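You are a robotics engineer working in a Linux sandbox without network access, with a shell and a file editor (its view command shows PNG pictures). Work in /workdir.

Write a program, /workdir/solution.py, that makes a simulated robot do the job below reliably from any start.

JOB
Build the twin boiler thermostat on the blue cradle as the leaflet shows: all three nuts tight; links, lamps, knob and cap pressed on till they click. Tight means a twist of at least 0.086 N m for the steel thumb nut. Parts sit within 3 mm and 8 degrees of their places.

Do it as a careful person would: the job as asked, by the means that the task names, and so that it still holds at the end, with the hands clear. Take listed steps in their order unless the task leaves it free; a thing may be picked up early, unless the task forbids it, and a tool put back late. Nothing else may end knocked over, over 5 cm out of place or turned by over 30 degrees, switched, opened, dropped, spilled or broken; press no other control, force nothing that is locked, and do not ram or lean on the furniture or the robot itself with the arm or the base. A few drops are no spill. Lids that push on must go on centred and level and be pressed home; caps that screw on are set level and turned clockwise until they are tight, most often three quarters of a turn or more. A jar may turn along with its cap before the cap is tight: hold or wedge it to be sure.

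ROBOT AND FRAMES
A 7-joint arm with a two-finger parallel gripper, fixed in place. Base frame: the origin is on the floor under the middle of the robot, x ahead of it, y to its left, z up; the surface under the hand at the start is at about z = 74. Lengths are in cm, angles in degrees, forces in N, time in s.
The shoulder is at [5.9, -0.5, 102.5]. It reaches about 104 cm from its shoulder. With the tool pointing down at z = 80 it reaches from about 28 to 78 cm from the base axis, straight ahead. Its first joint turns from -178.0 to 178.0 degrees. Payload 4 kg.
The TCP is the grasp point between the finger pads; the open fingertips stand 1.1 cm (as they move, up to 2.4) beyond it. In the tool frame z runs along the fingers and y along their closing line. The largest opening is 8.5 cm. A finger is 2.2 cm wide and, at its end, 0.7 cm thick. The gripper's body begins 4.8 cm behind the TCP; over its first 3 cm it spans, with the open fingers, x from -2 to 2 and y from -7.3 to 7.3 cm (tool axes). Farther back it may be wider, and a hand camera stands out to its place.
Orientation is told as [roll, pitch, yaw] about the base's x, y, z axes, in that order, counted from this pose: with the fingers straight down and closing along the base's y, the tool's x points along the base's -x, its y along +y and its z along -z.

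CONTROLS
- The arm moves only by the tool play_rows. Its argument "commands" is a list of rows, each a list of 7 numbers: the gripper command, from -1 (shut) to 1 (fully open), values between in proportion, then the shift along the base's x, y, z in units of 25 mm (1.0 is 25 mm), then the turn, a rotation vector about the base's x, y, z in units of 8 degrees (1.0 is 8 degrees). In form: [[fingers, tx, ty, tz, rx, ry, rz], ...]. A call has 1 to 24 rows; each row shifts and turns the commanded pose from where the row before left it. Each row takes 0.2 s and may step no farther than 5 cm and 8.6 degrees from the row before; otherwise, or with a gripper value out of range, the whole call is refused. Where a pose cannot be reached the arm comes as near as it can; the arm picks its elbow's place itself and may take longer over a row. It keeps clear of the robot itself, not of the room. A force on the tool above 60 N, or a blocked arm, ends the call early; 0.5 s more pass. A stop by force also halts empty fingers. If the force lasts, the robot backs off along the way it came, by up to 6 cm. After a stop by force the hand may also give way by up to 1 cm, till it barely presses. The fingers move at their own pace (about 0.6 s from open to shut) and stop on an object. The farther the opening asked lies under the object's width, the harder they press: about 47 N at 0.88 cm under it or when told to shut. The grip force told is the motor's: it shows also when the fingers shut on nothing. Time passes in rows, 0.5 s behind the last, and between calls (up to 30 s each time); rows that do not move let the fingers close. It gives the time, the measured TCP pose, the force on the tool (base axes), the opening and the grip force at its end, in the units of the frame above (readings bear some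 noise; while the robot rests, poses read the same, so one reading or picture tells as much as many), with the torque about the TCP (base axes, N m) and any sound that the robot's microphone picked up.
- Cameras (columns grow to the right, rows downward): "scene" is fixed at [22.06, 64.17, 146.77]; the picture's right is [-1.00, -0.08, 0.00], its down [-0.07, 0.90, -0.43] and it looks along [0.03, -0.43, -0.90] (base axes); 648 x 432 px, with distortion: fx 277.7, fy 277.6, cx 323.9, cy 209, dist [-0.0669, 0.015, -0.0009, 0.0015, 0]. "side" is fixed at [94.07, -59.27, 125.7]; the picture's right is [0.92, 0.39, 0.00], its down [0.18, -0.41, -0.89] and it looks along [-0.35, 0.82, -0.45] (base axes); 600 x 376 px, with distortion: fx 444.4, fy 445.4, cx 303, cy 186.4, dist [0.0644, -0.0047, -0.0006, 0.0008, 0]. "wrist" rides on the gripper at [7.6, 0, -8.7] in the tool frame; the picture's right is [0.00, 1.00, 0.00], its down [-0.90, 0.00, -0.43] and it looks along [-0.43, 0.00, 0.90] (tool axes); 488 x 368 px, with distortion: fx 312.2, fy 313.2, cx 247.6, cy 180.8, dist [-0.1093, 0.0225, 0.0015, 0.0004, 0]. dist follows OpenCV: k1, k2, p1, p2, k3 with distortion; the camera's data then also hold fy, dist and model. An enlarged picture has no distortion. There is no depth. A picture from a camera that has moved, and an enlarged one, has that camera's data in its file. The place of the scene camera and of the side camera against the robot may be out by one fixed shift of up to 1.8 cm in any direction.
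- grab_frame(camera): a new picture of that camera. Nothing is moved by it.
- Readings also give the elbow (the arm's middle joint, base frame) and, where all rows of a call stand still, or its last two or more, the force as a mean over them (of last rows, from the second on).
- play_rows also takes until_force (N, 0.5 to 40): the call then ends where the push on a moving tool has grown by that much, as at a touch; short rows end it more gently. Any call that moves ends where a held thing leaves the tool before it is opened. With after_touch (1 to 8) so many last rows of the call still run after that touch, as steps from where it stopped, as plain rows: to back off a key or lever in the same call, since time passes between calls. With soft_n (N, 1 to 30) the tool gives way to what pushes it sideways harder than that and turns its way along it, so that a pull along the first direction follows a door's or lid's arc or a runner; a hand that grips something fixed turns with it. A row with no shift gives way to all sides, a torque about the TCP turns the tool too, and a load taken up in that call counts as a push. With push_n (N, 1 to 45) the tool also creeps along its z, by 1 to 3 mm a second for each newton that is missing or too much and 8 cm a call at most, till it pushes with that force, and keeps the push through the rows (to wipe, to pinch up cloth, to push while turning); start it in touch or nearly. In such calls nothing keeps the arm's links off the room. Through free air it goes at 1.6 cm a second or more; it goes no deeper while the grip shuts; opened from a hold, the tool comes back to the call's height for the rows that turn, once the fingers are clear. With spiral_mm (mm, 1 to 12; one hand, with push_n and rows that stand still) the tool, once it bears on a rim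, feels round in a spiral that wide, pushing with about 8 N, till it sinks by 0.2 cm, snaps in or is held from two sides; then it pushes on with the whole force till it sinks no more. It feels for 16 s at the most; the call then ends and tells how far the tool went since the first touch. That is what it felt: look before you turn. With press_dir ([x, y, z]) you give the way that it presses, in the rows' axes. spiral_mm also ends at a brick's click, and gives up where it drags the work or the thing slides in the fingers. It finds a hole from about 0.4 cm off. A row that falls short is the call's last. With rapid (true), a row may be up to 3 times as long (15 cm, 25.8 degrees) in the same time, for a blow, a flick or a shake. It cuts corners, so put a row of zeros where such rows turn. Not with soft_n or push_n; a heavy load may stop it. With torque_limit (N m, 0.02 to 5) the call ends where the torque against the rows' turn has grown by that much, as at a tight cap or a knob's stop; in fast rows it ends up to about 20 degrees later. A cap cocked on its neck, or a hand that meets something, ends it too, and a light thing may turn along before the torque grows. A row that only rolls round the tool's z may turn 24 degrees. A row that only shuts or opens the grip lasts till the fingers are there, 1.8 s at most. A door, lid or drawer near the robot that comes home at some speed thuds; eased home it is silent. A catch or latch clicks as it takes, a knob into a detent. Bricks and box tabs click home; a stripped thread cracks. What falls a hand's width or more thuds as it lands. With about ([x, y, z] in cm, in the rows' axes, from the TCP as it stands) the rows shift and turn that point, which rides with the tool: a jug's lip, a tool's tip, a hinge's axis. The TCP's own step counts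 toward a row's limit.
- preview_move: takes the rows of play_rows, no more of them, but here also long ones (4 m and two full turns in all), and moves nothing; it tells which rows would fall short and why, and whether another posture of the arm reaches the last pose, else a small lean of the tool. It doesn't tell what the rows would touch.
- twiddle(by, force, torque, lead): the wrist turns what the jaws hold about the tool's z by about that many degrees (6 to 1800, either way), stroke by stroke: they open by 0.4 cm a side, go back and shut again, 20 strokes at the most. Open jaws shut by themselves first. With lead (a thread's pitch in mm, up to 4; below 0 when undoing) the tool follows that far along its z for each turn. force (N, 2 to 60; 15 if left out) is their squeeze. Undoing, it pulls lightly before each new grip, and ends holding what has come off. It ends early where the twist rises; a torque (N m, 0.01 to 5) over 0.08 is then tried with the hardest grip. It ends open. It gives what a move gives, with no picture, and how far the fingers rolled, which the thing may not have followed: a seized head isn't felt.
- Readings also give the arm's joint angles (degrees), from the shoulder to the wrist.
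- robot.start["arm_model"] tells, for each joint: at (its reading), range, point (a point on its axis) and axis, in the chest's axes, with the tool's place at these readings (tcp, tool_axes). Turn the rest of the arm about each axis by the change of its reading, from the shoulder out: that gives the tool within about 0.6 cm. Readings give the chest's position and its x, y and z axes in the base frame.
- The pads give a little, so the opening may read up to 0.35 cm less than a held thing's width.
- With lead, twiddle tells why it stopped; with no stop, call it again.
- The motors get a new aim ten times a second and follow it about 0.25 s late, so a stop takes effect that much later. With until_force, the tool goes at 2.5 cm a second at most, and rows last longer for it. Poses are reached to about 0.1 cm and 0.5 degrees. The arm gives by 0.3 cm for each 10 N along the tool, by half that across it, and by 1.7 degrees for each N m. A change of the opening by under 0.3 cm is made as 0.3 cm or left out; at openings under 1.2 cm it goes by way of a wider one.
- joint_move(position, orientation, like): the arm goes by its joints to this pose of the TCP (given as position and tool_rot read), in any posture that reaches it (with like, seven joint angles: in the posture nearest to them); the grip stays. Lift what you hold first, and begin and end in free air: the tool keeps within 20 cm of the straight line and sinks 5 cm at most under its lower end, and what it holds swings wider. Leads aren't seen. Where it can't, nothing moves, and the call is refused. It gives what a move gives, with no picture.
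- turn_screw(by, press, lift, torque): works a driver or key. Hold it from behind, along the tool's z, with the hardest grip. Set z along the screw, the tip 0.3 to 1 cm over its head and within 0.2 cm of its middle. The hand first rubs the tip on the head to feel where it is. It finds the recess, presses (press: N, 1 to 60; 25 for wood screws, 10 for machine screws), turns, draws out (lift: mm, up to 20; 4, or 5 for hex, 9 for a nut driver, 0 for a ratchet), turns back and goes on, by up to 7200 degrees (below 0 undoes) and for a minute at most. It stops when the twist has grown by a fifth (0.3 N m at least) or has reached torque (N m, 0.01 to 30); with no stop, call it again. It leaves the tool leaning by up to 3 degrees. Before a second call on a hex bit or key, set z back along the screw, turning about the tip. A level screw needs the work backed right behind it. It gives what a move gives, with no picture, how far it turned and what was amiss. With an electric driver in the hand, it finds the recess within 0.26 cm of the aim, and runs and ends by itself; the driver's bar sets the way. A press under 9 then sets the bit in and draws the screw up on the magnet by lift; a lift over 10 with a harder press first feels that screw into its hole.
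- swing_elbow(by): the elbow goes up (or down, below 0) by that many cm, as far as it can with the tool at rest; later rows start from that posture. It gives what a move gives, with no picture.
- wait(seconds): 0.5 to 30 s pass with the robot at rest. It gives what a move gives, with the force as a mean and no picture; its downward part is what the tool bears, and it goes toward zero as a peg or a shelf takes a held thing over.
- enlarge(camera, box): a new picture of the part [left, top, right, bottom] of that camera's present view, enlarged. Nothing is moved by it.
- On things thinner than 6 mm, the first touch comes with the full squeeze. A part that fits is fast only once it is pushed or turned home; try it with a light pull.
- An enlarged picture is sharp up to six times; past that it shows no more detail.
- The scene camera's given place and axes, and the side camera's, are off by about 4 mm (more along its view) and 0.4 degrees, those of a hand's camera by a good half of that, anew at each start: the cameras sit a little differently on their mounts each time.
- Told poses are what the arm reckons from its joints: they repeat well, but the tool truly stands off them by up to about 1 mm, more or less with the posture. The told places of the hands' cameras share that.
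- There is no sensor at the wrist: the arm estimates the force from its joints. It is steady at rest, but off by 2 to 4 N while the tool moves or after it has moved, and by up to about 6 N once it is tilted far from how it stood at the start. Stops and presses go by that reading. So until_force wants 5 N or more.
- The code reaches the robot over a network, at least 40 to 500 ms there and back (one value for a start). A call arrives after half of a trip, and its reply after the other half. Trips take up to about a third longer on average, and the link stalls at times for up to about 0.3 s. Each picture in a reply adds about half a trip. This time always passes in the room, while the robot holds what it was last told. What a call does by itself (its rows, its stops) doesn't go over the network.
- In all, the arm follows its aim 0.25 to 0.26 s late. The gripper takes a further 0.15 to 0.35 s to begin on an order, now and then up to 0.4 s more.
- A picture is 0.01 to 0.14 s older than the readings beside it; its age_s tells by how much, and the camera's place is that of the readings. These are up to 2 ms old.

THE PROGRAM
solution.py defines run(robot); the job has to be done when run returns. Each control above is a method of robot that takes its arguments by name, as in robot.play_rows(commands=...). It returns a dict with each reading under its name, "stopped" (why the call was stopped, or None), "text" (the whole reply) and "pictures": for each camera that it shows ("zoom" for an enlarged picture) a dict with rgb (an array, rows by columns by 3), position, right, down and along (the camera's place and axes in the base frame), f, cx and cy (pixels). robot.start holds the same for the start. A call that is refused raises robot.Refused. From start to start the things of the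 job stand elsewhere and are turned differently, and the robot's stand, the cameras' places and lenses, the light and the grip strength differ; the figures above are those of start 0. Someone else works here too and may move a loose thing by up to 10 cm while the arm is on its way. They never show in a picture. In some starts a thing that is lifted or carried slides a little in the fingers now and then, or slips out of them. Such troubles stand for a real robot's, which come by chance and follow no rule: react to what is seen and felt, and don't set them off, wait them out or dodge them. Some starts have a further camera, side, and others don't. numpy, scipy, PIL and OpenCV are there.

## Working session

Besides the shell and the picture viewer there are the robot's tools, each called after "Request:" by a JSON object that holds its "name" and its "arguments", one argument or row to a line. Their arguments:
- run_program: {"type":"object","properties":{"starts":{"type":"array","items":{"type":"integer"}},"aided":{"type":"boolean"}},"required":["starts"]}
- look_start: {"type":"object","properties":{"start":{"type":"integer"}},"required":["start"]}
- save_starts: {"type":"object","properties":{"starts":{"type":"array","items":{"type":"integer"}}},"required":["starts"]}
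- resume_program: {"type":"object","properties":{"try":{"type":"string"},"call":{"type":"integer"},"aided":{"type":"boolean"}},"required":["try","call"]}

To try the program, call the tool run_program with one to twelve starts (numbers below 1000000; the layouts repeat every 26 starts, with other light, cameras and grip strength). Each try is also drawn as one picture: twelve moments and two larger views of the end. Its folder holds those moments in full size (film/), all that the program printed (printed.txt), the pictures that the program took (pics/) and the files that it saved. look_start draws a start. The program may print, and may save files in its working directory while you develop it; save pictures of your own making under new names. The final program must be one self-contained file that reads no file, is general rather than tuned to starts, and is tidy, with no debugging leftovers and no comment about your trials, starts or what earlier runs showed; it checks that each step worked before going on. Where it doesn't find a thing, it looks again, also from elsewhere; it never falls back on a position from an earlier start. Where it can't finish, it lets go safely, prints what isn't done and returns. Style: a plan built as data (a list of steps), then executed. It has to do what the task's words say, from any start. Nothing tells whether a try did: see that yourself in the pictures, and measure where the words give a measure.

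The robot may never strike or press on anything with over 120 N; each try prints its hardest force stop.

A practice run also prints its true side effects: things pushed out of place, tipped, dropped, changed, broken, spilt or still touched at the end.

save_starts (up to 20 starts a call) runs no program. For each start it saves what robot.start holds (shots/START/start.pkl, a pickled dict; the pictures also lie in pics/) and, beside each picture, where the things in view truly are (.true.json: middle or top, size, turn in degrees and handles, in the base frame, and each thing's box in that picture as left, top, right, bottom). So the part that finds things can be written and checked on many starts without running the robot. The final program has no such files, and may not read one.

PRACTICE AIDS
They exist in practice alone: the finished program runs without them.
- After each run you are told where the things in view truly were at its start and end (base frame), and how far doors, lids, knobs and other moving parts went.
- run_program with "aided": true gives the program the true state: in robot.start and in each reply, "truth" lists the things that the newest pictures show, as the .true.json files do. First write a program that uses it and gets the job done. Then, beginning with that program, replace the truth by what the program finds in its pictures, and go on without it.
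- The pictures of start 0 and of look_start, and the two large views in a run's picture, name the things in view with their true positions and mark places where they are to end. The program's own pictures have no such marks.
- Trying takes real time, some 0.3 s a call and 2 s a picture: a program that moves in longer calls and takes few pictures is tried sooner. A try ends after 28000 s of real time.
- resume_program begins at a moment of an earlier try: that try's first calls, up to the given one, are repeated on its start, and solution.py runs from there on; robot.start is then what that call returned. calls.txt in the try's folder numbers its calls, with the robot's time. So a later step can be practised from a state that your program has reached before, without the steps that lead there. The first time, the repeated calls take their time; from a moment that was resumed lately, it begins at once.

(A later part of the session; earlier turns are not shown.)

```bash
cd /workdir; cat src/d_arm.py src/e_planning.py src/f_plan.py
```

```text
# ---------------------------------------------------------------------------------------------
# The arm
# ---------------------------------------------------------------------------------------------
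UPPER_ARM, FOREARM, HAND = 42.08, 31.44, 30.95
SHOULDER = np.array([6.0, 0.0, 102.5])
DOWN = turn(Y, 180)
OPEN = 8.5
STILL = np.zeros(6)


class Trouble(Exception):
    """Something did not go as it should; the step may be tried again."""


def camera_pose(picture):
    axes = np.array([picture["right"], picture["down"], picture["along"]]).T
    return pose(Rotation.from_matrix(axes).as_matrix(), picture["position"])


def tool_pose(reply):
    return pose(Rotation.from_euler("xyz", reply["tool_rot"], degrees=True).as_matrix(), reply["position"]) @ DOWN


def posture(T):
    """The arm's posture, with the elbow straight above, for one tool pose or for many.

    It gives the wrist's distance from the shoulder, the forearm's heading and pitch, and the
    three angles of the wrist.
    """
    x, y, z = np.moveaxis(T[..., :3, 3] - HAND * T[..., :3, 2] - SHOULDER, -1, 0)
    pan, span = np.arctan2(y, x), np.sqrt(x * x + y * y + z * z)
    bend = np.arccos(np.clip((span ** 2 + FOREARM ** 2 - UPPER_ARM ** 2) / (2 * span * FOREARM), -1, 1))
    pitch = np.arctan2(np.hypot(x, y), z) + bend
    outward = np.cos(pan)[..., None] * T[..., 0, :3] + np.sin(pan)[..., None] * T[..., 1, :3]
    side = np.cos(pan)[..., None] * T[..., 1, :3] - np.sin(pan)[..., None] * T[..., 0, :3]
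    under = np.cos(pitch)[..., None] * outward - np.sin(pitch)[..., None] * T[..., 2, :3]
    along = np.sin(pitch)[..., None] * outward + np.cos(pitch)[..., None] * T[..., 2, :3]
    angles = [pan, pitch, np.arctan2(side[..., 2], under[..., 2]), np.arccos(np.clip(along[..., 2], -1, 1)),
              np.arctan2(-along[..., 1], along[..., 0])]
    return span, np.degrees(np.stack(angles, -1))


def orientation(angles):
    pan, pitch, roll, bend, spin = angles
    return (turn(Z, pan) @ turn(Y, pitch) @ turn(Z, roll) @ turn(Y, bend) @ turn(Z, spin + 180))[:3, :3]


def strain(T):
    """Zero for easy postures, rising toward the arm's limits, and infinite beyond them."""
    span, angles = posture(T)
    roll, bend, spin = np.moveaxis(np.abs(angles[..., 2:]), -1, 0)
    nearness = np.stack([(span - 69) / 4.1, (36 - span) / 6, (roll - 60) / 60, (30 - bend) / 20,
                         (bend - 100) / 12, (spin - 135) / 30]).clip(0)
    return np.where(nearness.max(0) > 1, np.inf, (nearness ** 2).sum(0))


class Arm:
    """Moves the tool along poses, and keeps the last readings."""

    def __init__(self, robot):
        self.robot, self.reply = robot, robot.start
        self.aim, self.opening = self.tool, OPEN

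    @property
    def tool(self):
        return tool_pose(self.reply)

    @property
    def width(self):
        return self.reply["width"]

    def call(self, control, **arguments):
        self.reply = getattr(self.robot, control)(**arguments)
        return self.reply

    def play(self, rows, openings=None, **options):
        """Plays rows of (shift, rotation vector), and tells why they were stopped, if they were."""
        fingers = np.clip(2 * np.array(openings or [self.opening] * len(rows)) / OPEN - 1, -1, 1)
        commands = np.c_[fingers, np.array(rows) / [2.5, 2.5, 2.5, 8, 8, 8]].tolist()
        for first in range(0, len(commands), 24):
            if self.call("play_rows", commands=commands[first:first + 24], **options)["stopped"]:
                self.aim = self.tool
                break
        return self.reply["stopped"]

    def follow(self, poses, stride=3.5, **options):
        rows = []
        for T in poses:
            leg = np.r_[T[:3, 3] - self.aim[:3, 3], turn_between(self.aim, T)]
            count = int(max(norm(leg[:3]) / stride, norm(leg[3:]) / 8)) + 1
            rows += [leg / count] * count
            self.aim = T
        stopped = self.play(rows, **options)
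        if not options:
            # The aim follows the readings, but for a share of what friction in the joints explains.
            lack, twist = self.aim[:3, 3] - self.tool[:3, 3], turn_between(self.tool, self.aim)
            self.aim = moved(spun(self.tool, twist * 0.3 / max(norm(twist), 0.45), self.tool[:3, 3]),
                             lack * 0.06 / max(norm(lack), 0.09))
        return stopped

    def grip(self, opening):
        opening = float(np.clip(opening, 0, OPEN))
        if opening != self.opening:
            self.opening = opening
            self.play([STILL] * 2)

    def unwind(self):
        """Brings the elbow back to the top, with the tool staying where it is."""
        pan, _, roll, bend, _ = posture(self.tool)[1]
        yaw = self.reply["tool_rot"][2]
        try:
            self.call("joint_move", position=self.reply["position"], orientation=self.reply["tool_rot"],
                      like=[pan, 30, 0, 90, roll, bend, wrap(yaw + 180 - pan)])
        except self.robot.Refused:
            pass
        self.aim = self.tool

    def ease_off(self):
        """Rises till the hand hardly bears on anything."""
        for _ in range(3):
            if self.reply["wrist_force"][2] > 5:
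                self.play([np.r_[0, 0, 0.028 * self.reply["wrist_force"][2], 0, 0, 0]])
        self.aim = self.tool

    def feel_in(self, force):
        """Feels round for the hole under a held thing and pushes it in; tells if the hole was felt."""
        self.play([STILL] * 3, push_n=force, spiral_mm=3, press_dir=[0, 0, -1])
        guided = "two sides" in self.reply["text"]
        self.ease_off()
        return guided

    def push_home(self, depth, forces, stride=0.2):
        """Pushes down toward that depth with each force in turn, till something is heard to click."""
        floor, home = self.tool[2, 3] - depth, False
        for force in forces:
            goal = moved(self.aim, (floor - self.aim[2, 3] - 0.6 - 0.04 * force) * Z)
            while not home and distance(self.aim, goal) > 0.05:
                leg = moved(self.aim, max(goal[2, 3] - self.aim[2, 3], -23.5 * stride) * Z)
                stopped = self.follow([leg], stride, until_force=force)
                home = "snap" in self.reply["text"] or "click" in self.reply["text"]
                if stopped:
                    break
            self.ease_off()
        return home

    def spin(self, width, sweep, strokes):
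        """Turns a nut clockwise with so light a grip that the pads slip once it is tight."""
        roll = np.r_[0, 0, 0, 0, 0, sweep / 5]
        self.opening = width + 0.7
        self.play(([STILL] + [-roll] * 5 + [STILL] + [roll] * 5) * strokes,
                  ([width - 0.3] * 6 + [self.opening] * 6) * strokes)

    def tighten(self, sweep, torque, pitch):
        """Turns a nut on by a short stroke, and tells if the twist has reached that torque."""
        self.call("twiddle", by=sweep, force=15, torque=torque, lead=10 * pitch)
        self.aim = self.tool
        return "rose to the torque" in self.reply["text"]


class Eye:
    """The camera on the hand."""

    def __init__(self, arm):
        self.arm, self.lens = arm, arm.robot.start["pictures"]["wrist"]
        self.mount = inv(arm.tool) @ camera_pose(self.lens)
        self.error, self.cast = np.eye(4), np.zeros(2)

    def shoot(self, box=(0, 0, 1, 1)):
        """A picture of a part of the view, given in shares of its width and height."""
        box = np.round(np.tile(self.lens["rgb"].shape[1::-1], 2) * box).astype(int)
        picture = self.arm.robot.enlarge(camera="wrist", box=box.tolist())["pictures"]["zoom"]
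        return picture, self.arm.tool, self.arm.width

    def develop(self, shot, hold=None):
        picture, tool, width = shot
        cover = [(hand_shape(round(width, 1), with_wrist=False), tool)]
        cover += [(hold.thing.shape, tool @ inv(hold.grip))] if hold else []
        return Sight(picture, camera_pose(picture) @ self.error, cover, self.cast)

    def calibrate(self, shots):
        self.error = camera_error([(picture, tool) for picture, tool, _ in shots[:4]])
        self.cast = colour_cast(np.concatenate([picture["rgb"] for picture, _, _ in shots]))

    def look_at(self, shape, T, hold=None, margin=1.0):
        """An enlarged picture of a shape."""
        seen = apply(inv(self.arm.tool @ self.mount @ self.error) @ T, shape.points)
        flat = seen[:, :2] / seen[:, 2:].clip(2)
        flat = flat / (1 + 0.1 * (flat ** 2).sum(1, keepdims=True).clip(0, 1))
        size = np.array(self.lens["rgb"].shape[1::-1])
        shares = ((self.lens["f"] * flat + [self.lens["cx"], self.lens["cy"]]) / size).clip(0, 1)
        half = np.clip((np.ptp(shares, axis=0) / 2 + margin * self.lens["f"] / seen[:, 2].mean() / size).max(), 0.12, 0.5)
        centre = ((shares.min(0) + shares.max(0)) / 2).clip(half, 1 - half)
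        return self.develop(self.shoot(np.r_[centre - half, centre + half]), hold)

    def viewpoint(self, bearing, radius, height, lean):
        """The tool pose that has the camera there, leaning outward from straight down."""
        R = turn(Z, bearing + 180) @ turn(Y, angle(self.mount[:3, 2], Z) + lean) @ DOWN
        camera = apply(turn(Z, bearing), [radius, 0, 0]) + [*SHOULDER[:2], height]
        return moved(R, camera - apply(R, self.mount[:3, 3]))


# ---------------------------------------------------------------------------------------------
# Choosing grips, places to regrip, and routes
# ---------------------------------------------------------------------------------------------
SPARE = 1.0          # how much wider than a thing the fingers open round it
REGRIP = 6.0         # the cost of putting a thing down to take it anew
Grips = namedtuple("Grips", "poses widths costs")


@functools.lru_cache(maxsize=None)
def swept_hand(width):
    """The room that the hand takes as it shuts on that width."""
    reach = shift(z=fingertip(width) - fingertip(width + SPARE))
    return Shape([s.placed(reach) for s in fingers(width + SPARE) + pads(width + SPARE)] + pads(width) + WRIST)


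@functools.lru_cache(maxsize=None)
def feelers(shape):
    """A few points of the hand that stand for all of it in a quick test, the foremost first."""
    points = np.vstack([shape.points, shape.wire[shape.wire[:, 2] > -2]])
    points = points[np.argsort(-points[:, 2] - 0.7 * np.abs(points[:, 0]), kind="stable")]
    return points[spaced(points * np.where(points[:, 2:] > -2, 1, 0.4), 0.6, 110)].astype(np.float32)


def blocked(hand, poses, obstacles, room):
    """For many tool poses, a quick test of whether the hand runs into something."""
    hit = np.zeros(len(poses), bool)
    for shape, T in obstacles:
        near = ~hit & (np.linalg.norm(poses[:, :3, 3] - apply(T, shape.middle), axis=1) < shape.radius + 12)
        points = apply((inv(T) @ poses[near]).astype(np.float32), feelers(hand))
        close = ((points > shape.low - room) & (points < shape.high + room)).all(-1)
        if close.any():
            close[close] = shape.distance(points[close]) < room
            hit[near] = close.any(1)
    return hit


def bites(face, tool, centre):
    """Places of the pad's tip (across, along) on a face, each with the cost of its hold."""
    axes = [np.linspace(a, b, int((b - a) / 0.12) + 1) for a, b in face]
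    x, _, z = ((np.array(list(itertools.product(*axes))) - face.mean(1)) @ tool).T
    weight = ((centre - face.mean(1)) @ tool)[[0, 2]]
    for across in (0, -0.6, 0.6, -2, 2, -4, 4, -8, 8):
        band = np.abs(x - across) < 1.1
        for along in z[band].min() + np.array([0.4, 0.6, 0.8, 1.0, 1.3, 1.7, 2.2, 2.8, 3.4]) if band.any() else ():
            out_x, out_z = np.abs(x - across) - 0.61, z - along + 0.49
            depth = 0.49 - np.hypot(out_x.clip(0), out_z.clip(0)) - np.maximum(out_x, out_z).clip(None, 0)
            if depth.max() > 0.3 and along < z[band].max() + 0.9:
                touch = np.c_[x, z][depth > 0]
                spread = 0.15 + norm(touch.std(0))
                yield across, along, (0.4 / depth.max() + 0.3 / spread + 0.25 * norm(touch.mean(0) - weight) / spread
                                      + abs(touch[:, 0].mean() - across))


@functools.lru_cache(maxsize=None)
def grips(name):
    """All ways to hold a thing, as tool poses in its frame; its twins give the rest."""
    found = []
    for axis, width, face in KINDS[name].pinches:
        closing, poses, costs = Y if axis is None else axis, [], []
        for tilt in range(-180, 180, 15):
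            along = apply(turn(closing, tilt), -Z)
            tool = np.c_[np.cross(closing, along), closing, along]
            for across, depth, cost in bites(face, tool, mass_centre(name)):
                poses.append(pose(tool, face.mean(1) + tool @ [across, 0, depth - fingertip(width)]))
                costs.append(cost)
        for spin in range(0, 360 // len(twins(name)), 15 if axis is None else 180):
            middle = shift(*face.mean(1))
            turned = middle @ turn(Z, spin) @ inv(middle) @ np.array(poses)
            free = ~blocked(hand_shape(width + 0.3), turned, [(SHAPES[name], np.eye(4))], 0.03)
            found.append((turned[free], np.full(free.sum(), width), np.array(costs)[free]))
    return Grips(*map(np.concatenate, zip(*found)))


def efforts(name, held, at, obstacles, lean=None):
    """The cost, by twin and grip, of holding a thing at a pose; a seat allows the tool a given lean."""
    tools = (at @ twins(name))[:, None] @ held.poses
    tilt = np.degrees(np.arccos(np.clip(-tools[..., 2, 2], -1, 1)))
    cost = np.where(tilt < (lean or 76), (tilt / (lean / 2 if lean else 50)) ** 2, np.inf)
    for width in set(held.widths):
        hand, live = swept_hand(width), np.isfinite(cost) & (held.widths == width)
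        poses = tools[live]
        extra = 2 * strain(poses)
        extra[(poses[:, 2, :3] @ hand.points.T).min(1, initial=9) + poses[:, 2, 3] < TABLE + 0.1] = np.inf
        free = np.isfinite(extra)
        extra[free] += np.where(blocked(hand, poses[free], obstacles, 0.08), np.inf, 0)
        cost[live] += extra
    return cost


def room(shape, T, obstacles, far=1.0):
    """The least room round a shape at a pose."""
    far = min(far, lowest(shape, T) - TABLE)
    for obstacle in obstacles:
        far = gap((shape, T), obstacle, far) if far > 0 else far
    return far


def crowding(tool, width, obstacles, stroke):
    """The exact cost of what stands near the hand, as it comes along its axis and leaves upward."""
    least = 0.4
    for T in (tool, tool @ shift(z=-1.5), tool @ shift(z=-4), moved(tool, 1.5 * Z), moved(tool, stroke * Z)):
        least = room(swept_hand(width), T, obstacles, least)
        if least < 0.08 or not np.isfinite(strain(T)):
            return np.inf
    return 3 * (0.4 - least)


def holders(thing, things):
    """The things in whose holes a thing stands, or on whose pins."""
    return [t for t in things if t is not thing and (t.built_in or t.name == "rack") and thing.pose[2, 2] > 0.9
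            and gap((thing.shape, thing.pose), (t.shape, t.pose)) < -0.15]


def depth_in(thing, things):
    """How far a thing must rise to be free of its holders."""
    return max([0] + [t.pose[2, 3] + t.shape.high[2] - lowest(thing.shape, thing.pose) for t in holders(thing, things)])


def way_out(thing, things, tool=None, width=None):
    """The shifts that lift a thing to where nothing is over it, or None if it is shut in."""
    if holders(thing, things):
        return [(depth_in(thing, things) + 1.5) * thing.pose[:3, 2]]
    movers = [(thing.shape, thing.pose)] + ([] if tool is None else [(hand_shape(width), tool)])
    pairs = [(shape, T, other, min(gap((shape, T), other), 0.15) - 0.1) for shape, T in movers
             for other in bodies(things, [thing]) if gap((shape, moved(T, 3 * Z)), other, 6) < 6]
    for far, bearing in [(0, 0)] + list(itertools.product((1, 2, 3.5), range(0, 360, 45))):
        aside = apply(turn(Z, bearing), [far, 0, 0.5])
        if all(gap((shape, moved(T, by)), other) > least for shape, T, other, least in pairs
               for by in [aside / 2] + [aside + rise * Z for rise in (0, 0.5, 1, 2, 3, 4, 5, 6)]):
            return [0.5 * Z, aside, aside + Z]
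    return None


class Place(namedtuple("Place", "spot stroke lean holder sweep", defaults=[None, None, 0])):
    """Where to put a thing: on the bench or on a holder.

    The stroke is how far above its spot the thing starts to meet what is there. The tool may lean
    by so much, and must be free to turn the thing by the sweep.
    """

    @property
    def pose(self):
        return self.holder.pose @ self.spot if self.holder else self.spot


def stations(thing, things):
    """Free places on the bench and in the rack where a thing can be let go."""
    bench = cv2.convexHull(np.vstack([apply(t.pose, t.shape.points)[:, :2] for t in things]).astype(np.float32))
    name, shape, others = thing.name, thing.shape, bodies(things, [thing])
    grid = np.array([(x, y, TABLE + 0.15) for x in range(-20, 90, 2) for y in range(-30, 90, 2)], float)
    inside = np.array([cv2.pointPolygonTest(bench, (x, y), True) for x, y, _ in grid])
    grid, inside = grid[inside > 0], inside[inside > 0]
    free = np.min([s.distance(apply(inv(T), grid)) for s, T in others] + [inside + 2], axis=0)
    worth = np.minimum(free, shape.radius + 6) - 0.12 * np.abs(np.linalg.norm((grid - SHOULDER)[:, :2], axis=1) - 56)
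    grid = grid[np.argsort(-worth)]
    places = []
    for x, y, _ in grid[spaced(grid, 5, 6 if shape.radius > 8 else 2)]:
        for rest in (rest.pose for rest in rests(name) if rest.steadiness > 14):
            for yaw in range(0, 360 // len(twins(name)) if abs(rest[2, 2]) > 0.99 else 360, 15 if shape.radius > 8 else 30):
                T = turn(Z, yaw) @ rest
                T = moved(T, [x, y, TABLE] - apply(T, shape.middle) * [1, 1, 0])
                corners = apply(T, shape.points[::4])
                if (min(gap((shape, T), other, 1.5) for other in others) > 1.2
                        and all(cv2.pointPolygonTest(bench, (a, b), True) > -2 for a, b, _ in corners)):
                    places.append(Place(T, 0.0))
    for rack in (t for t in things if t.name == "rack"):
        for x, z in RACK_HOLES.get(name, ()):
            for yaw in range(0, 360 // len(twins(name)), 90):
                spot = shift(x, 0, z) @ turn(Z, yaw)
                if room(shape, rack.pose @ shift(z=0.5) @ spot, bodies(things, [thing, rack])) > 0.3:
                    places.append(Place(spot, rack.shape.high[2] - lowest(shape, spot), holder=rack))
    return places


class Prospects:
    """Where a thing can go next on its way to a seat, and what each grip is worth for that."""

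    def __init__(self, thing, things, seat, detours):
        self.thing, self.obstacles, self.grips = thing, bodies(things, [thing]), grips(thing.name)
        self.places = [seat] * bool(seat) + detours
        self.costs = np.array([
            efforts(thing.name, self.grips, p.pose, self.obstacles if p is seat else bodies([p.holder] * bool(p.holder)), p.lean).min(0)
            for p in self.places]).reshape(-1, len(self.grips.costs))
        detour = np.arange(len(self.places)) >= bool(seat)
        self.onward = np.array([0.0 if p is seat else np.inf if seat else 0.0 if p.holder else 1.5 for p in self.places])
        for _ in range(4 * bool(seat)):
            self.onward[detour] = REGRIP + (self.costs[detour] + self.grips.costs + self.worth()).min(1)

    def worth(self):
        return (self.costs + self.onward[:, None]).min(0, initial=np.inf)

    def best_place(self, grip, width, hints=None):
        """The cheapest place for the thing held like this, as (cost, place, the thing's pose there)."""
        name, held = self.thing.name, Grips(grip[None], np.array([width]), None)
        hints = self.onward if hints is None else hints + self.onward
        best, tries = (np.inf, None, None), 0
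        for k in np.argsort(hints):
            place = self.places[k]
            if hints[k] >= best[0] or tries > 12:
                break
            costs = efforts(name, held, place.pose, [], place.lean and place.lean + 10)[:, 0] + self.onward[k]
            for twin in np.argsort(costs):
                if costs[twin] < best[0]:
                    T, tries = place.pose @ twins(name)[twin], tries + 0.25
                    cost = costs[twin] + max(crowding(T @ turn(Z, -a) @ grip, width, self.obstacles, place.stroke + 1.5)
                                             + strain(T @ turn(Z, -a) @ grip) for a in range(0, place.sweep + 1, 50))
                    best = min(best, (cost, place, T), key=lambda option: option[0])
        return best

    def best_grip(self, stroke, shunned=()):
        """The cheapest way to take the thing, as (cost, grip, width)."""
        thing, held = self.thing, self.grips
        now = efforts(thing.name, held, thing.pose, self.obstacles) + held.costs
        hopes = now + self.worth()
        best, verdicts, checks = (np.inf, None, None), {}, 0
        for twin, g in zip(*np.unravel_index(np.argsort(hopes, axis=None)[:6000], hopes.shape)):
            if hopes[twin, g] >= best[0] - 0.2 or checks > (150 if np.isfinite(best[0]) else 1500):
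                break
            grip, width = twins(thing.name)[twin] @ held.poses[g], held.widths[g]
            if verdicts.get(g) == np.inf or any(norm(turn_between(thing.pose @ grip, T)) < 12 for T in shunned):
                continue
            cost, checks = now[twin, g] + crowding(thing.pose @ grip, width, self.obstacles, stroke), checks + 1
            if cost < best[0] and g not in verdicts:
                fits = gap((hand_shape(width + 0.3), grip), (thing.shape, np.eye(4))) > 0.03
                verdicts[g] = self.best_place(grip, width, self.costs[:, g])[0] if fits else np.inf
            if cost < best[0]:
                best = min(best, (cost + verdicts[g], grip, width), key=lambda option: option[0])
        return best


def wrist_path(poses):
    """Tool poses, a row apart, that take the wrist and its joints evenly through the given poses."""
    def coordinates(T):
        x, y, z = T[:3, 3] - HAND * T[:3, 2] - SHOULDER
        return np.r_[np.hypot(x, y), z, posture(T)[1]]

    path = []
    for A, B in zip(poses, poses[1:]):
        a, b = coordinates(A), coordinates(B)
        count = int(max(norm(A[:3, 3] - B[:3, 3]) / 3, np.abs(a - b).max() / 7)) + 1
        for radius, z, *angles in np.linspace(a, b, count + 1)[1:-1]:
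            R = orientation(angles)
            path.append(pose(R, SHOULDER + apply(turn(Z, angles[0]), [radius, 0, z]) + HAND * R[:, 2]))
        path.append(B)
    return path


def raised(T, height):
    """The tool pose with its TCP at least that high, drawn in as far as the arm's reach asks."""
    T = moved(T, max(height - T[2, 3], 0) * Z)
    wrist = T[:3, 3] - HAND * T[:3, 2] - SHOULDER
    beyond = norm(wrist[:2]) - np.sqrt(max(72 ** 2 - wrist[2] ** 2, 30 ** 2))
    return moved(T, -max(beyond, 0) * unit(wrist * [1, 1, 0]))


def route(start, goal, movers, obstacles):
    """A clear way for the tool, as low as may be. Movers are (shape, pose on the tool) pairs."""
    def margin(T, far):
        return min(room(shape, T @ on_tool, obstacles, far) for shape, on_tool in movers)

    def drawn_in(T, by):
        return moved(T, -by * unit((T[:3, 3] - SHOULDER) * [1, 1, 0]))

    ends = [(T, margin(T, 2.0)) for T in (start, goal)]
    for height, inward in itertools.product(TABLE + np.array([0, 12, 15, 18, 21, 24, 28, 33]), (0, 6, 14)):
        high = [raised(T, height) for T in (start, goal)]
        path = wrist_path([start, high[0], *(drawn_in(T, inward) for T in high if inward), high[1], goal])
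        needs = [min([2.0] + [m - 0.1 + 0.15 * norm(T[:2, 3] - end[:2, 3]) for end, m in ends]) for T in path]
        if all(margin(T, 2.0) >= need for T, need in zip(path, needs)):
            return path
    raise Trouble("there is no clear way for the hand")


# ---------------------------------------------------------------------------------------------
# The leaflet's steps. A seat is a part's pose on its holder; the stroke is how far above the
# seat the two begin to meet.
# ---------------------------------------------------------------------------------------------
Step = namedtuple("Step", "label part holder seat stroke finish")
PLAN = [
    Step("back plate", "plate", "cradle", shift(0, 0, 6.2), 0.7, "set"),
    Step("left sleeve", "sleeve", "back plate", shift(-2.9, 0, -4.228), 5.2, "set"),
    Step("right sleeve", "sleeve", "back plate", shift(2.9, 0, -4.228), 5.2, "set"),
    Step("left gland", "gland", "back plate", shift(-9.235, 0, 0.972) @ turn(Z, 180), 1.45, "set"),
    Step("right gland", "gland", "back plate", shift(9.235, 0, 0.972), 1.45, "set"),
    Step("left terminal block", "terminal", "back plate", shift(-7.54, 0, 0.972), 0.55, "set"),
    Step("right terminal block", "terminal", "back plate", shift(7.54, 0, 0.972), 0.55, "set"),
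    Step("left link", "link", "left terminal block", shift(0, 0, 1.8), 0.8, "press"),
    Step("right link", "link", "right terminal block", shift(0, 0, 1.8), 0.8, "press"),
    Step("control thermostat", "control", "back plate", shift(-2.9, 0, 1.852), 4.95, "set"),
    Step("safety limiter", "limiter", "back plate", shift(2.9, 0, 1.852), 4.95, "set"),
    Step("clamp bar", "bar", "back plate", shift(0, 0, 4.452), 3.45, "set"),
    Step("middle nut", "nut", "back plate", shift(0, 0, 5.242), 0.87, "screw"),
    Step("hood", "hood", "back plate", shift(0, 0, 0.972), 6.95, "set"),
    Step("left nut", "nut", "hood", shift(-5.71, 0, 5.6), 0.83, "screw"),
    Step("right nut", "nut", "hood", shift(5.71, 0, 5.6), 0.83, "screw"),
    Step("green lamp", "green lamp", "hood", shift(-8.2, 0, 5.6), 1.07, "press"),
    Step("red lamp", "red lamp", "hood", shift(8.2, 0, 5.6), 1.07, "press"),
    Step("knob", "knob", "hood", shift(-2.9, 0, 5.7), 1.25, "press"),
    Step("reset cap", "cap", "hood", shift(2.9, 0, 5.7), 1.15, "press"),
]
LEAN = {"set": 50, "press": 20, "screw": 5}
```

```bash
cd /workdir; cat src/g_senses.py src/h_handling.py src/i_builder.py
```

```text
# ---------------------------------------------------------------------------------------------
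# Keeping track of the bench
# ---------------------------------------------------------------------------------------------
SURVEY = [(8, 55, -10), (42, 55, -10), (76, 55, -10), (80, 72, 5), (55, 72, 5), (28, 72, 5), (2, 72, 5)]
TILES = [(0, 0, 1, 1), (0, 0.03, 0.575, 0.6), (0.425, 0.03, 1, 0.6)]
Hold = namedtuple("Hold", "thing grip width")


class Lookout:
    """Knows where the things are, moves the hand clear of them, and looks for those that are lost."""

    def __init__(self, robot):
        self.arm = Arm(robot)
        self.eye = Eye(self.arm)
        self.things, self.hold, self.lost, self.mirages = [], None, None, []

    def others(self, *things):
        return bodies(self.things, things + (self.hold[:1] if self.hold else ()))

    def loose(self, name=None):
        return [t for t in self.things if t.kind.pinches and not t.built_in and name in (None, t.name)]

    def lose(self, thing, near):
        self.things.remove(thing)
        self.hold, self.lost = None, near

    def check_hold(self):
        if self.hold and self.arm.width < self.hold.width - 0.42:
            thing = self.hold.thing
            self.lose(thing, self.arm.tool[:3, 3])
            raise Trouble(f"the {thing.name} slipped out of the fingers")

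    def travel(self, goal):
        arm = self.arm
        if distance(arm.aim, goal) < 0.3 and norm(turn_between(arm.aim, goal)) < 1:
            return
        movers = [(hand_shape(round(max(arm.opening, arm.width), 1)), np.eye(4))]
        movers += [(self.hold.thing.shape, inv(self.hold.grip))] if self.hold else []
        stopped = arm.follow(route(arm.aim, goal, movers, self.others()))
        self.check_hold()
        if stopped or distance(arm.tool, goal) > 1 or norm(turn_between(arm.tool, goal)) > 3:
            arm.follow([raised(arm.aim, TABLE + 28)])
            arm.unwind()
            self.check_hold()
            raise Trouble(f"the arm did not arrive ({stopped or 'out of reach'})")

    def look_down(self, point, height):
        """Takes the camera that far above a point, or as near to there as the arm reaches."""
        x, y, _ = point - SHOULDER
        lean = float(np.clip(1.5 * (np.hypot(x, y) - 68), 0, 30))
        radius = max(np.hypot(x, y) - 2 - height * np.tan(np.radians(lean)), 45)
        self.travel(self.eye.viewpoint(heading([x, y]), radius, point[2] + height, lean))
        self.arm.grip(OPEN)

    def survey(self, aside=0):
        """Looks over the whole bench, from viewpoints that far aside of the usual ones, and takes stock."""
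        shots = []
        for bearing, radius, lean in SURVEY:
            self.travel(self.eye.viewpoint(bearing + aside, radius, TABLE + 44, lean))
            self.arm.grip(OPEN)
            shots += [self.eye.shoot(box) for box in TILES]
        if not self.things:
            self.eye.calibrate(shots[::len(TILES)])
        self.take_stock([self.eye.develop(shot) for shot in shots])

    def look_round(self):
        """Takes stock near where something was lost."""
        self.look_down(np.r_[self.lost[:2], TABLE], 38)
        self.lost = None
        self.take_stock([self.eye.develop(self.eye.shoot(box)) for box in TILES])

    def take_stock(self, sights):
        """Drops the things that aren't where they were, and adds the missing ones that show."""
        for thing in self.loose():
            views = best_views(thing.shape, thing.pose, sights)
            fit = fit_pose(thing.shape, thing.pose, views, Leeway([0.15] * 3 + [0.5] * 3), self.others(thing))
            if fit.shown > 0.6 and fit.quality < FOUND + 0.1:
                self.things.remove(thing)
        for thing, sight in itertools.product(self.things, sights):
            strike_off(sight, thing)
        for fallen, (name, kind) in itertools.product((False, True), KINDS.items()):
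            for _ in range(kind.count - sum(t.name == name for t in self.things)):
                matches = [Thing(name, fit.pose) for fit in find(name, sights, self.things, fallen) if fit.quality > FOUND]
                matches = [t for t in matches if not any(m.name == name and norm(m.middle - t.middle) < 2 for m in self.mirages)]
                if not matches:
                    break
                thing = matches[0]
                self.place_model(thing, thing.pose, next((t.pose for t in self.things if t.name == "tray"), thing.pose))
                self.things.append(thing)
                for sight in sights:
                    strike_off(sight, thing)

    def place_model(self, thing, T, model):
        """Takes over a measured pose, laid level if it nearly is, and turned like the model."""
        level = levelled(thing.name, T, [t for t in self.things if t is not thing])
        thing.pose = like(thing.name, T if level is None else level, model)
        return level is not None

    def relocate(self, thing):
        """Measures a loose thing anew from where the hand is, and tells if it is there."""
        sight, others = self.eye.look_at(thing.shape, thing.pose, margin=1.5), self.others(thing)
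        lean = 1.0 if levelled(thing.name, thing.pose, self.things) is not None else 4.0
        fit = find_pose(thing.shape, thing.pose, [sight], Leeway([0.35, 0.35, 0.2, lean, lean, 5]), others)
        if fit.quality < 0.5:
            return False
        if self.place_model(thing, fit.pose, thing.pose):
            flat = fit_pose(thing.shape, thing.pose, [sight], Leeway([0.3, 0.3, 0.03, 0.02, 0.02, 3]), others)
            thing.pose = like(thing.name, flat.pose, thing.pose)
        return True

    def examine(self, thing):
        """Looks at a loose thing from above, to tell which way it lies."""
        self.look_down(thing.middle, 24 + 0.5 * thing.shape.radius)
        sight, rest = self.eye.look_at(thing.shape, thing.pose, margin=3), [t for t in self.things if t is not thing]
        for other in rest:
            strike_off(sight, other)
        matches = find(thing.name, [sight], rest, thing.pose[2, 2] < 0.9, thing.middle)
        if not matches or matches[0].quality < FOUND:
            self.mirages.append(thing)
            self.lose(thing, thing.middle)
            raise Trouble(f"the {thing.name} is not where it was")
        self.place_model(thing, matches[0].pose, thing.pose)
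        thing.examined = True

    def measure_hold(self):
        """Measures how the thing lies in the fingers: as it was taken, slid along them, or swung round."""
        thing, grip, width = self.hold
        tool, others = self.arm.tool, self.others()
        T, axes = tool @ inv(grip), tool[:3, :3]
        sight, slide = self.eye.look_at(thing.shape, T, margin=1.5), Leeway([0.15, 0.05, 0.5, 1, 8, 2], axes)
        fit = fit_pose(thing.shape, T, [sight], Leeway([0.05, 0.05, 0.07, 0.5, 1, 1], axes), others)
        for swings in ([0], range(-60, 61, 20)):
            for swung in (spun(T, a * axes[:, 1], apply(tool, (fingertip(width) - 0.5) * Z)) for a in swings):
                slid = find_pose(thing.shape, swung, [sight], slide, others)
                fit = slid if slid.support > fit.support + 0.08 else fit
            if fit.support > 0.5:
                break
        self.hold = Hold(thing, inv(fit.pose if thing.kind.fold else like(thing.name, fit.pose, T)) @ tool, width)

    def measure_holder(self, holder, lookouts):
        """Measures what a thing is to go on, from postures like the one in which it will be put there."""
        group = [t for t in self.things if t.built_in] if holder.built_in else [holder]
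        main = next(t for name in ("hood", "plate", "cradle", holder.name) for t in group if t.name == name)
        stages = [(main, group, [0.2, 0.2, 0.02, 0.05, 0.05, 0.5]), (holder, [holder], [0.05, 0.05, 0.02, 0.2, 0.2, 1])]
        stages, views = stages[:1 + (holder is not main)], []
        for tool in lookouts:
            self.travel(tool)
            views.append([self.eye.look_at(body.shape, body.pose, self.hold) for body, _, _ in stages])
        for (body, moving, leeway), sights in zip(stages, zip(*views)):
            fit = (find_pose if body is main else fit_pose)(body.shape, body.pose, sights, Leeway(leeway), self.others(body))
            if body is main and fit.support < 0.35:
                raise Trouble(f"the {body.name} does not show where it should")
            change = fit.pose @ inv(body.pose)
            for thing in moving:
                thing.pose = change @ thing.pose

    def inspect(self, thing, rise=0.0):
        """Checks that a thing that was let go sits in its place, or at most that much higher; tells by how much."""
        seat, others = thing.pose, self.others(thing)
        sight, halfway = self.eye.look_at(thing.shape, seat), moved(seat, rise / 2 * Z)
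        fit = find_pose(thing.shape, halfway, [sight], Leeway([0.08, 0.08, 0.04 + rise / 2, 1, 1, 2]), others)
        off = apply(fit.pose, thing.shape.middle) - thing.middle
        if fit.support < 0.45 or norm(off[:2]) > 0.28 or off[2] > rise + 0.25 or angle(fit.pose[:3, 2], Z) > 6:
            thing.examined = False
            if not self.relocate(thing):
                self.lose(thing, thing.middle)
            raise Trouble(f"the {thing.name} does not sit in its place")
        return off[2]


# ---------------------------------------------------------------------------------------------
# Taking things and putting them down
# ---------------------------------------------------------------------------------------------
class Handler(Lookout):
    """Brings loose things to a seat or out of the way."""

    def choose_grip(self, thing, seat, things):
        """The grip and its width with which to take a thing from among these things, if there is one."""
        if way_out(thing, things) is None:
            return None, None
        choice, rise = (np.inf,), depth_in(thing, things) + 1.5
        if seat:
            choice = Prospects(thing, things, seat, []).best_grip(rise, thing.shunned)
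        if choice[0] > REGRIP + 3:
            choice = Prospects(thing, things, seat, stations(thing, things)).best_grip(rise, thing.shunned)
        return choice[1:]

    def make_room(self, thing, seat):
        """Does something about a thing that cannot be taken as it lies."""
        if thing.shunned:
            thing.shunned = []
            return
        neighbours = [(gap((thing.shape, thing.pose), (t.shape, t.pose), 6), t) for t in self.loose() if t is not thing]
        neighbours = [t for space, t in sorted(neighbours, key=lambda pair: pair[0]) if space < 6]
        for gone in [[t] for t in neighbours] + [neighbours] * (len(neighbours) > 1):
            if self.choose_grip(thing, seat, [t for t in self.things if t not in gone])[0] is not None:
                for other in gone:
                    if self.choose_grip(other, None, self.things)[0] is not None:
                        self.carry(other, None)
                        return
        self.rake(thing)

    def rake(self, thing):
        raise Trouble(f"the {thing.name} cannot be taken where it lies")

    def line_up(self, thing, seat):
        """Brings the open fingers over a thing, and gives the grip and its width."""
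        for _ in range(7):
            if thing.pose[2, 2] < 0.9 and not thing.examined:
                self.examine(thing)
            grip, width = self.choose_grip(thing, seat, self.things)
            if grip is None:
                self.make_room(thing, seat)
                continue
            planned, self.arm.opening = thing.pose @ grip, width + SPARE
            self.travel(planned @ shift(z=-5))
            if not self.relocate(thing):
                thing.shunned += [planned] * thing.examined
                self.examine(thing)
            elif (distance(thing.pose @ grip, planned) < 1.0
                  and np.isfinite(crowding(thing.pose @ grip, width, self.others(thing), 1.5))):
                return grip, width
        raise Trouble(f"no way is found to take the {thing.name}")

    def take(self, thing, seat):
        """Takes hold of a thing in a way that suits the seat, and lifts it."""
        arm, (grip, width) = self.arm, self.line_up(thing, seat)
        tool = thing.pose @ grip
        arm.follow([tool @ shift(z=-2.5)])
        met = arm.follow([tool], stride=0.5, until_force=9)
        if not met:
            arm.grip(width - 0.9)
        if met or abs(arm.width - width + 0.05) > 0.3:
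            arm.grip(width + SPARE)
            self.back_off()
            thing.examined, thing.shunned = False, thing.shunned + [tool]
            raise Trouble(f"the fingers did not close on the {thing.name} as they should")
        self.hold = Hold(thing, grip @ shift(*(inv(tool) @ arm.tool)[:3, 3] * [1, 0, 1]), width)
        thing.shunned = []
        arm.follow([moved(tool, by) for by in way_out(thing, self.things, tool, width) or [1.5 * Z]], stride=1.0)
        self.check_hold()

    def choose_place(self, seat):
        """The place to which the held thing goes next, and its pose there."""
        thing, grip, width = self.hold
        cost, place, T = Prospects(thing, self.things, seat, []).best_place(grip, width) if seat else (np.inf, None, None)
        if cost > REGRIP + 3:
            cost, place, T = Prospects(thing, self.things, seat, stations(thing, self.things)).best_place(grip, width)
        if place is None and seat:
            return self.choose_place(None)
        if place is None:
            raise Trouble(f"there is no place for the {thing.name} as it is held")
        return place, T

    def bring(self, seat):
        """Carries the held thing over the seat, or over a place on the way to it, and lines it up."""
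        thing = self.hold.thing
        for _ in range(3):
            place, T = self.choose_place(seat)
            hover, twin = moved(T, (place.stroke + 1.5) * Z) @ self.hold.grip, inv(place.pose) @ T
            if place.holder:
                aside = [moved(hover, 8 * s * T[:3, 1] + Z) for s in BOTH]
                self.measure_holder(place.holder, aside if thing.shape.radius > 8 else [hover])
            self.travel(hover)
            self.measure_hold()
            T = place.pose @ twin
            if np.isfinite(crowding(T @ self.hold.grip, self.hold.width, self.others(), place.stroke)):
                for height, stride in ((1.2, 1.0), (0.35, 0.5)):
                    self.arm.follow([moved(T, (place.stroke + height) * Z) @ self.hold.grip], stride)
                    self.check_hold()
                return place, T
        raise Trouble(f"the {thing.name} keeps shifting in the fingers")

    def height_over(self, T):
        return (self.arm.tool @ inv(self.hold.grip))[2, 3] - T[2, 3]

    def lower(self, T, stroke):
        """Lowers the held thing till it touches, and tells how far above the pose T it has stopped."""
        arm = self.arm
        for height, stride in [(stroke - 0.7, 0.15), (0.3, 0.5)] * (stroke > 2) + [(-0.6, 0.15)]:
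            if self.height_over(T) > height + 0.1:
                if arm.follow([moved(arm.aim, (height - self.height_over(T)) * Z)], stride, until_force=7):
                    break
        self.check_hold()
        return self.height_over(T)

    def insert(self, T, stroke, proud):
        """Lowers the held thing to about that far above the pose T, feeling its way in if it catches."""
        left = self.lower(T, stroke)
        for _ in range(3):
            if left < proud:
                return
            guided = self.arm.feel_in(12)
            before, left = left, self.lower(T, stroke)
            if guided and left < proud + 0.15:
                return
            if left > before - 0.1:
                break
        self.arm.follow([moved(self.arm.aim, (stroke + 1.5 - left) * Z)], stride=1.0)
        raise Trouble(f"the {self.hold.thing.name} stops {left:.1f} cm above its place")

    def let_go(self, T):
        thing, _, width = self.hold
        self.arm.grip(width + 0.7)
        thing.pose, self.hold = T, None

    def back_off(self):
        self.arm.follow([self.arm.tool @ shift(z=-5)], stride=1.5)

    def carry(self, thing, seat):
        """Takes a thing over its seat, by way of other places if it has to be taken anew; with no seat, aside."""
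        for _ in range(4):
            if not self.hold:
                self.take(thing, seat)
            place, T = self.bring(seat)
            if place is seat:
                return T
            self.insert(T, place.stroke, 0.6 if place.holder else 2.0)
            self.let_go(T)
            self.back_off()
            if seat is None:
                return T
        raise Trouble(f"the {thing.name} could not be turned the right way")


# ---------------------------------------------------------------------------------------------
# Doing the steps
# ---------------------------------------------------------------------------------------------
SWEEP = 100          # degrees that the fingers turn a nut in one stroke
PITCH = 0.08         # of the studs' thread
THREAD = 0.48        # how far above its seat a nut meets the thread
TIGHT = 0.12         # N m, with a margin over the twist that the job asks for
ATTEMPTS = 8


class Builder(Handler):
    def __init__(self, robot):
        super().__init__(robot)
        self.built = {}

    def set(self, step, T):
        thing = self.hold.thing
        self.insert(T, step.stroke, 0.25)
        self.let_go(T)
        self.back_off()
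        self.inspect(thing)

    def press(self, step, T):
        arm, thing = self.arm, self.hold.thing
        self.insert(T, step.stroke, step.stroke - 0.2)
        home = arm.push_home(self.height_over(T), (22, 40))
        self.let_go(T)
        self.back_off()
        self.inspect(thing, 0 if home else step.stroke)
        if not home and not self.press_with_tips(thing):
            raise Trouble(f"the {thing.name} does not go home")

    def press_with_tips(self, thing):
        """Presses on a thing's top with the shut fingers, and tells if it is home."""
        arm, top = self.arm, thing.pose @ shift(z=thing.shape.high[2] + fingertip(0))
        tool = min((top @ turn(Z, a) @ DOWN for a in range(0, 360, 15)),
                   key=lambda T: norm(turn_between(arm.tool, T)) / 90 + strain(T)
                   - 5 * room(hand_shape(0.0), moved(T, -0.3 * Z), self.others(thing), 0.4))
        arm.grip(0)
        self.travel(moved(tool, 3 * Z))
        home = arm.push_home(arm.tool[2, 3] - tool[2, 3], (30, 40, 40), stride=0.3)
        left = arm.tool[2, 3] - tool[2, 3]
        self.back_off()
        return home or left < 0.15

    def screw(self, step, T):
        """Starts a nut, runs it down with light strokes, and has the wrist confirm that it is tight."""
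        arm, (nut, _, width) = self.arm, self.hold
        self.insert(T, step.stroke, THREAD + 0.15)
        start, axis = arm.aim, T[:3, 3]
        arm.follow([moved(spun(start, -SWEEP * Z, axis), -0.2 * Z)])
        self.let_go(T)
        home = moved(spun(start, swing(start[:3, 2], -Z), axis), 0)
        home[:3, 3] = axis + (fingertip(width) + 0.3) * Z
        for turned in range(SWEEP, int(1.7 * 360 * THREAD / PITCH), 2 * SWEEP):
            arm.follow([home])
            arm.spin(width, SWEEP, 2)
            if turned > 0.75 * 360 * THREAD / PITCH:
                arm.follow([spun(home, -0.3 * SWEEP * Z, axis)])
                if arm.tighten(0.4 * SWEEP, TIGHT, PITCH):
                    break
        else:
            self.back_off()
            self.inspect(nut)
            raise Trouble("the nut does not get tight")
        self.back_off()
        self.inspect(nut)

    def clear_seat(self, part, seat):
        """Puts aside the loose things that would be in the part's way, or shut in by it."""
        placed = Thing(part.name, seat.pose)
        for thing in self.loose():
            space = gap((placed.shape, placed.pose), (thing.shape, thing.pose), 8)
            if thing is not part and space < 8:
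                then = [t for t in self.things if t is not part] + [placed]
                if space < 0.5 or self.choose_grip(thing, None, then)[0] is None:
                    self.carry(thing, None)

    def stock_up(self, name, attempt):
        """Looks for what is lost, and for the part that is needed if it isn't known where it is."""
        lost = self.lost is not None
        if lost:
            self.look_round()
        missing = any(sum(t.name == key for t in self.things) < kind.count for key, kind in KINDS.items())
        if lost and missing or not self.loose(name) or "cradle" not in self.built:
            self.survey(6 * (attempt % 3 - 1) if attempt else 0)
        for cradle in (t for t in self.things if t.name == "cradle"):
            cradle.built_in, self.built["cradle"] = True, cradle
        if not self.loose(name) or "cradle" not in self.built:
            self.mirages = []
            raise Trouble(f"the {name if 'cradle' in self.built else 'cradle'} is not to be seen")

    def do(self, step, attempt):
        if self.hold and (self.hold.thing.name != step.part or attempt % 3 == 2):
            self.carry(self.hold.thing, None)
        if not self.hold:
            self.stock_up(step.part, attempt)
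        holder = self.built[step.holder]
        seat = Place(step.seat, step.stroke, LEAN[step.finish], holder, SWEEP * (step.finish == "screw"))
        part = self.hold.thing if self.hold else min(self.loose(step.part), key=lambda t: norm(t.middle - seat.pose[:3, 3]))
        if not self.hold:
            self.clear_seat(part, seat)
        getattr(self, step.finish)(step, self.carry(part, seat))
        part.pose, part.built_in, self.built[step.label] = seat.pose, True, part

    def complete(self, step):
        """Does a step, trying again as long as that makes sense, and tells if it is done."""
        for attempt in range(ATTEMPTS):
            try:
                self.do(step, attempt)
                return True
            except (Trouble, self.arm.robot.Refused) as trouble:
                print(f"{step.label}: {trouble}")
        return False

    def withdraw(self):
        """Puts down what the hand still holds, and takes the hand clear."""
        try:
            if self.hold:
                self.carry(self.hold.thing, None)
        except Trouble as trouble:
            print(trouble)
        self.arm.follow([raised(self.arm.aim, TABLE + 28)])


def run(robot):
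    builder = Builder(robot)
    for number, step in enumerate(PLAN):
        if not builder.complete(step):
            print("Not done:", ", ".join(rest.label for rest in PLAN[number:]))
            break
    builder.withdraw()
```

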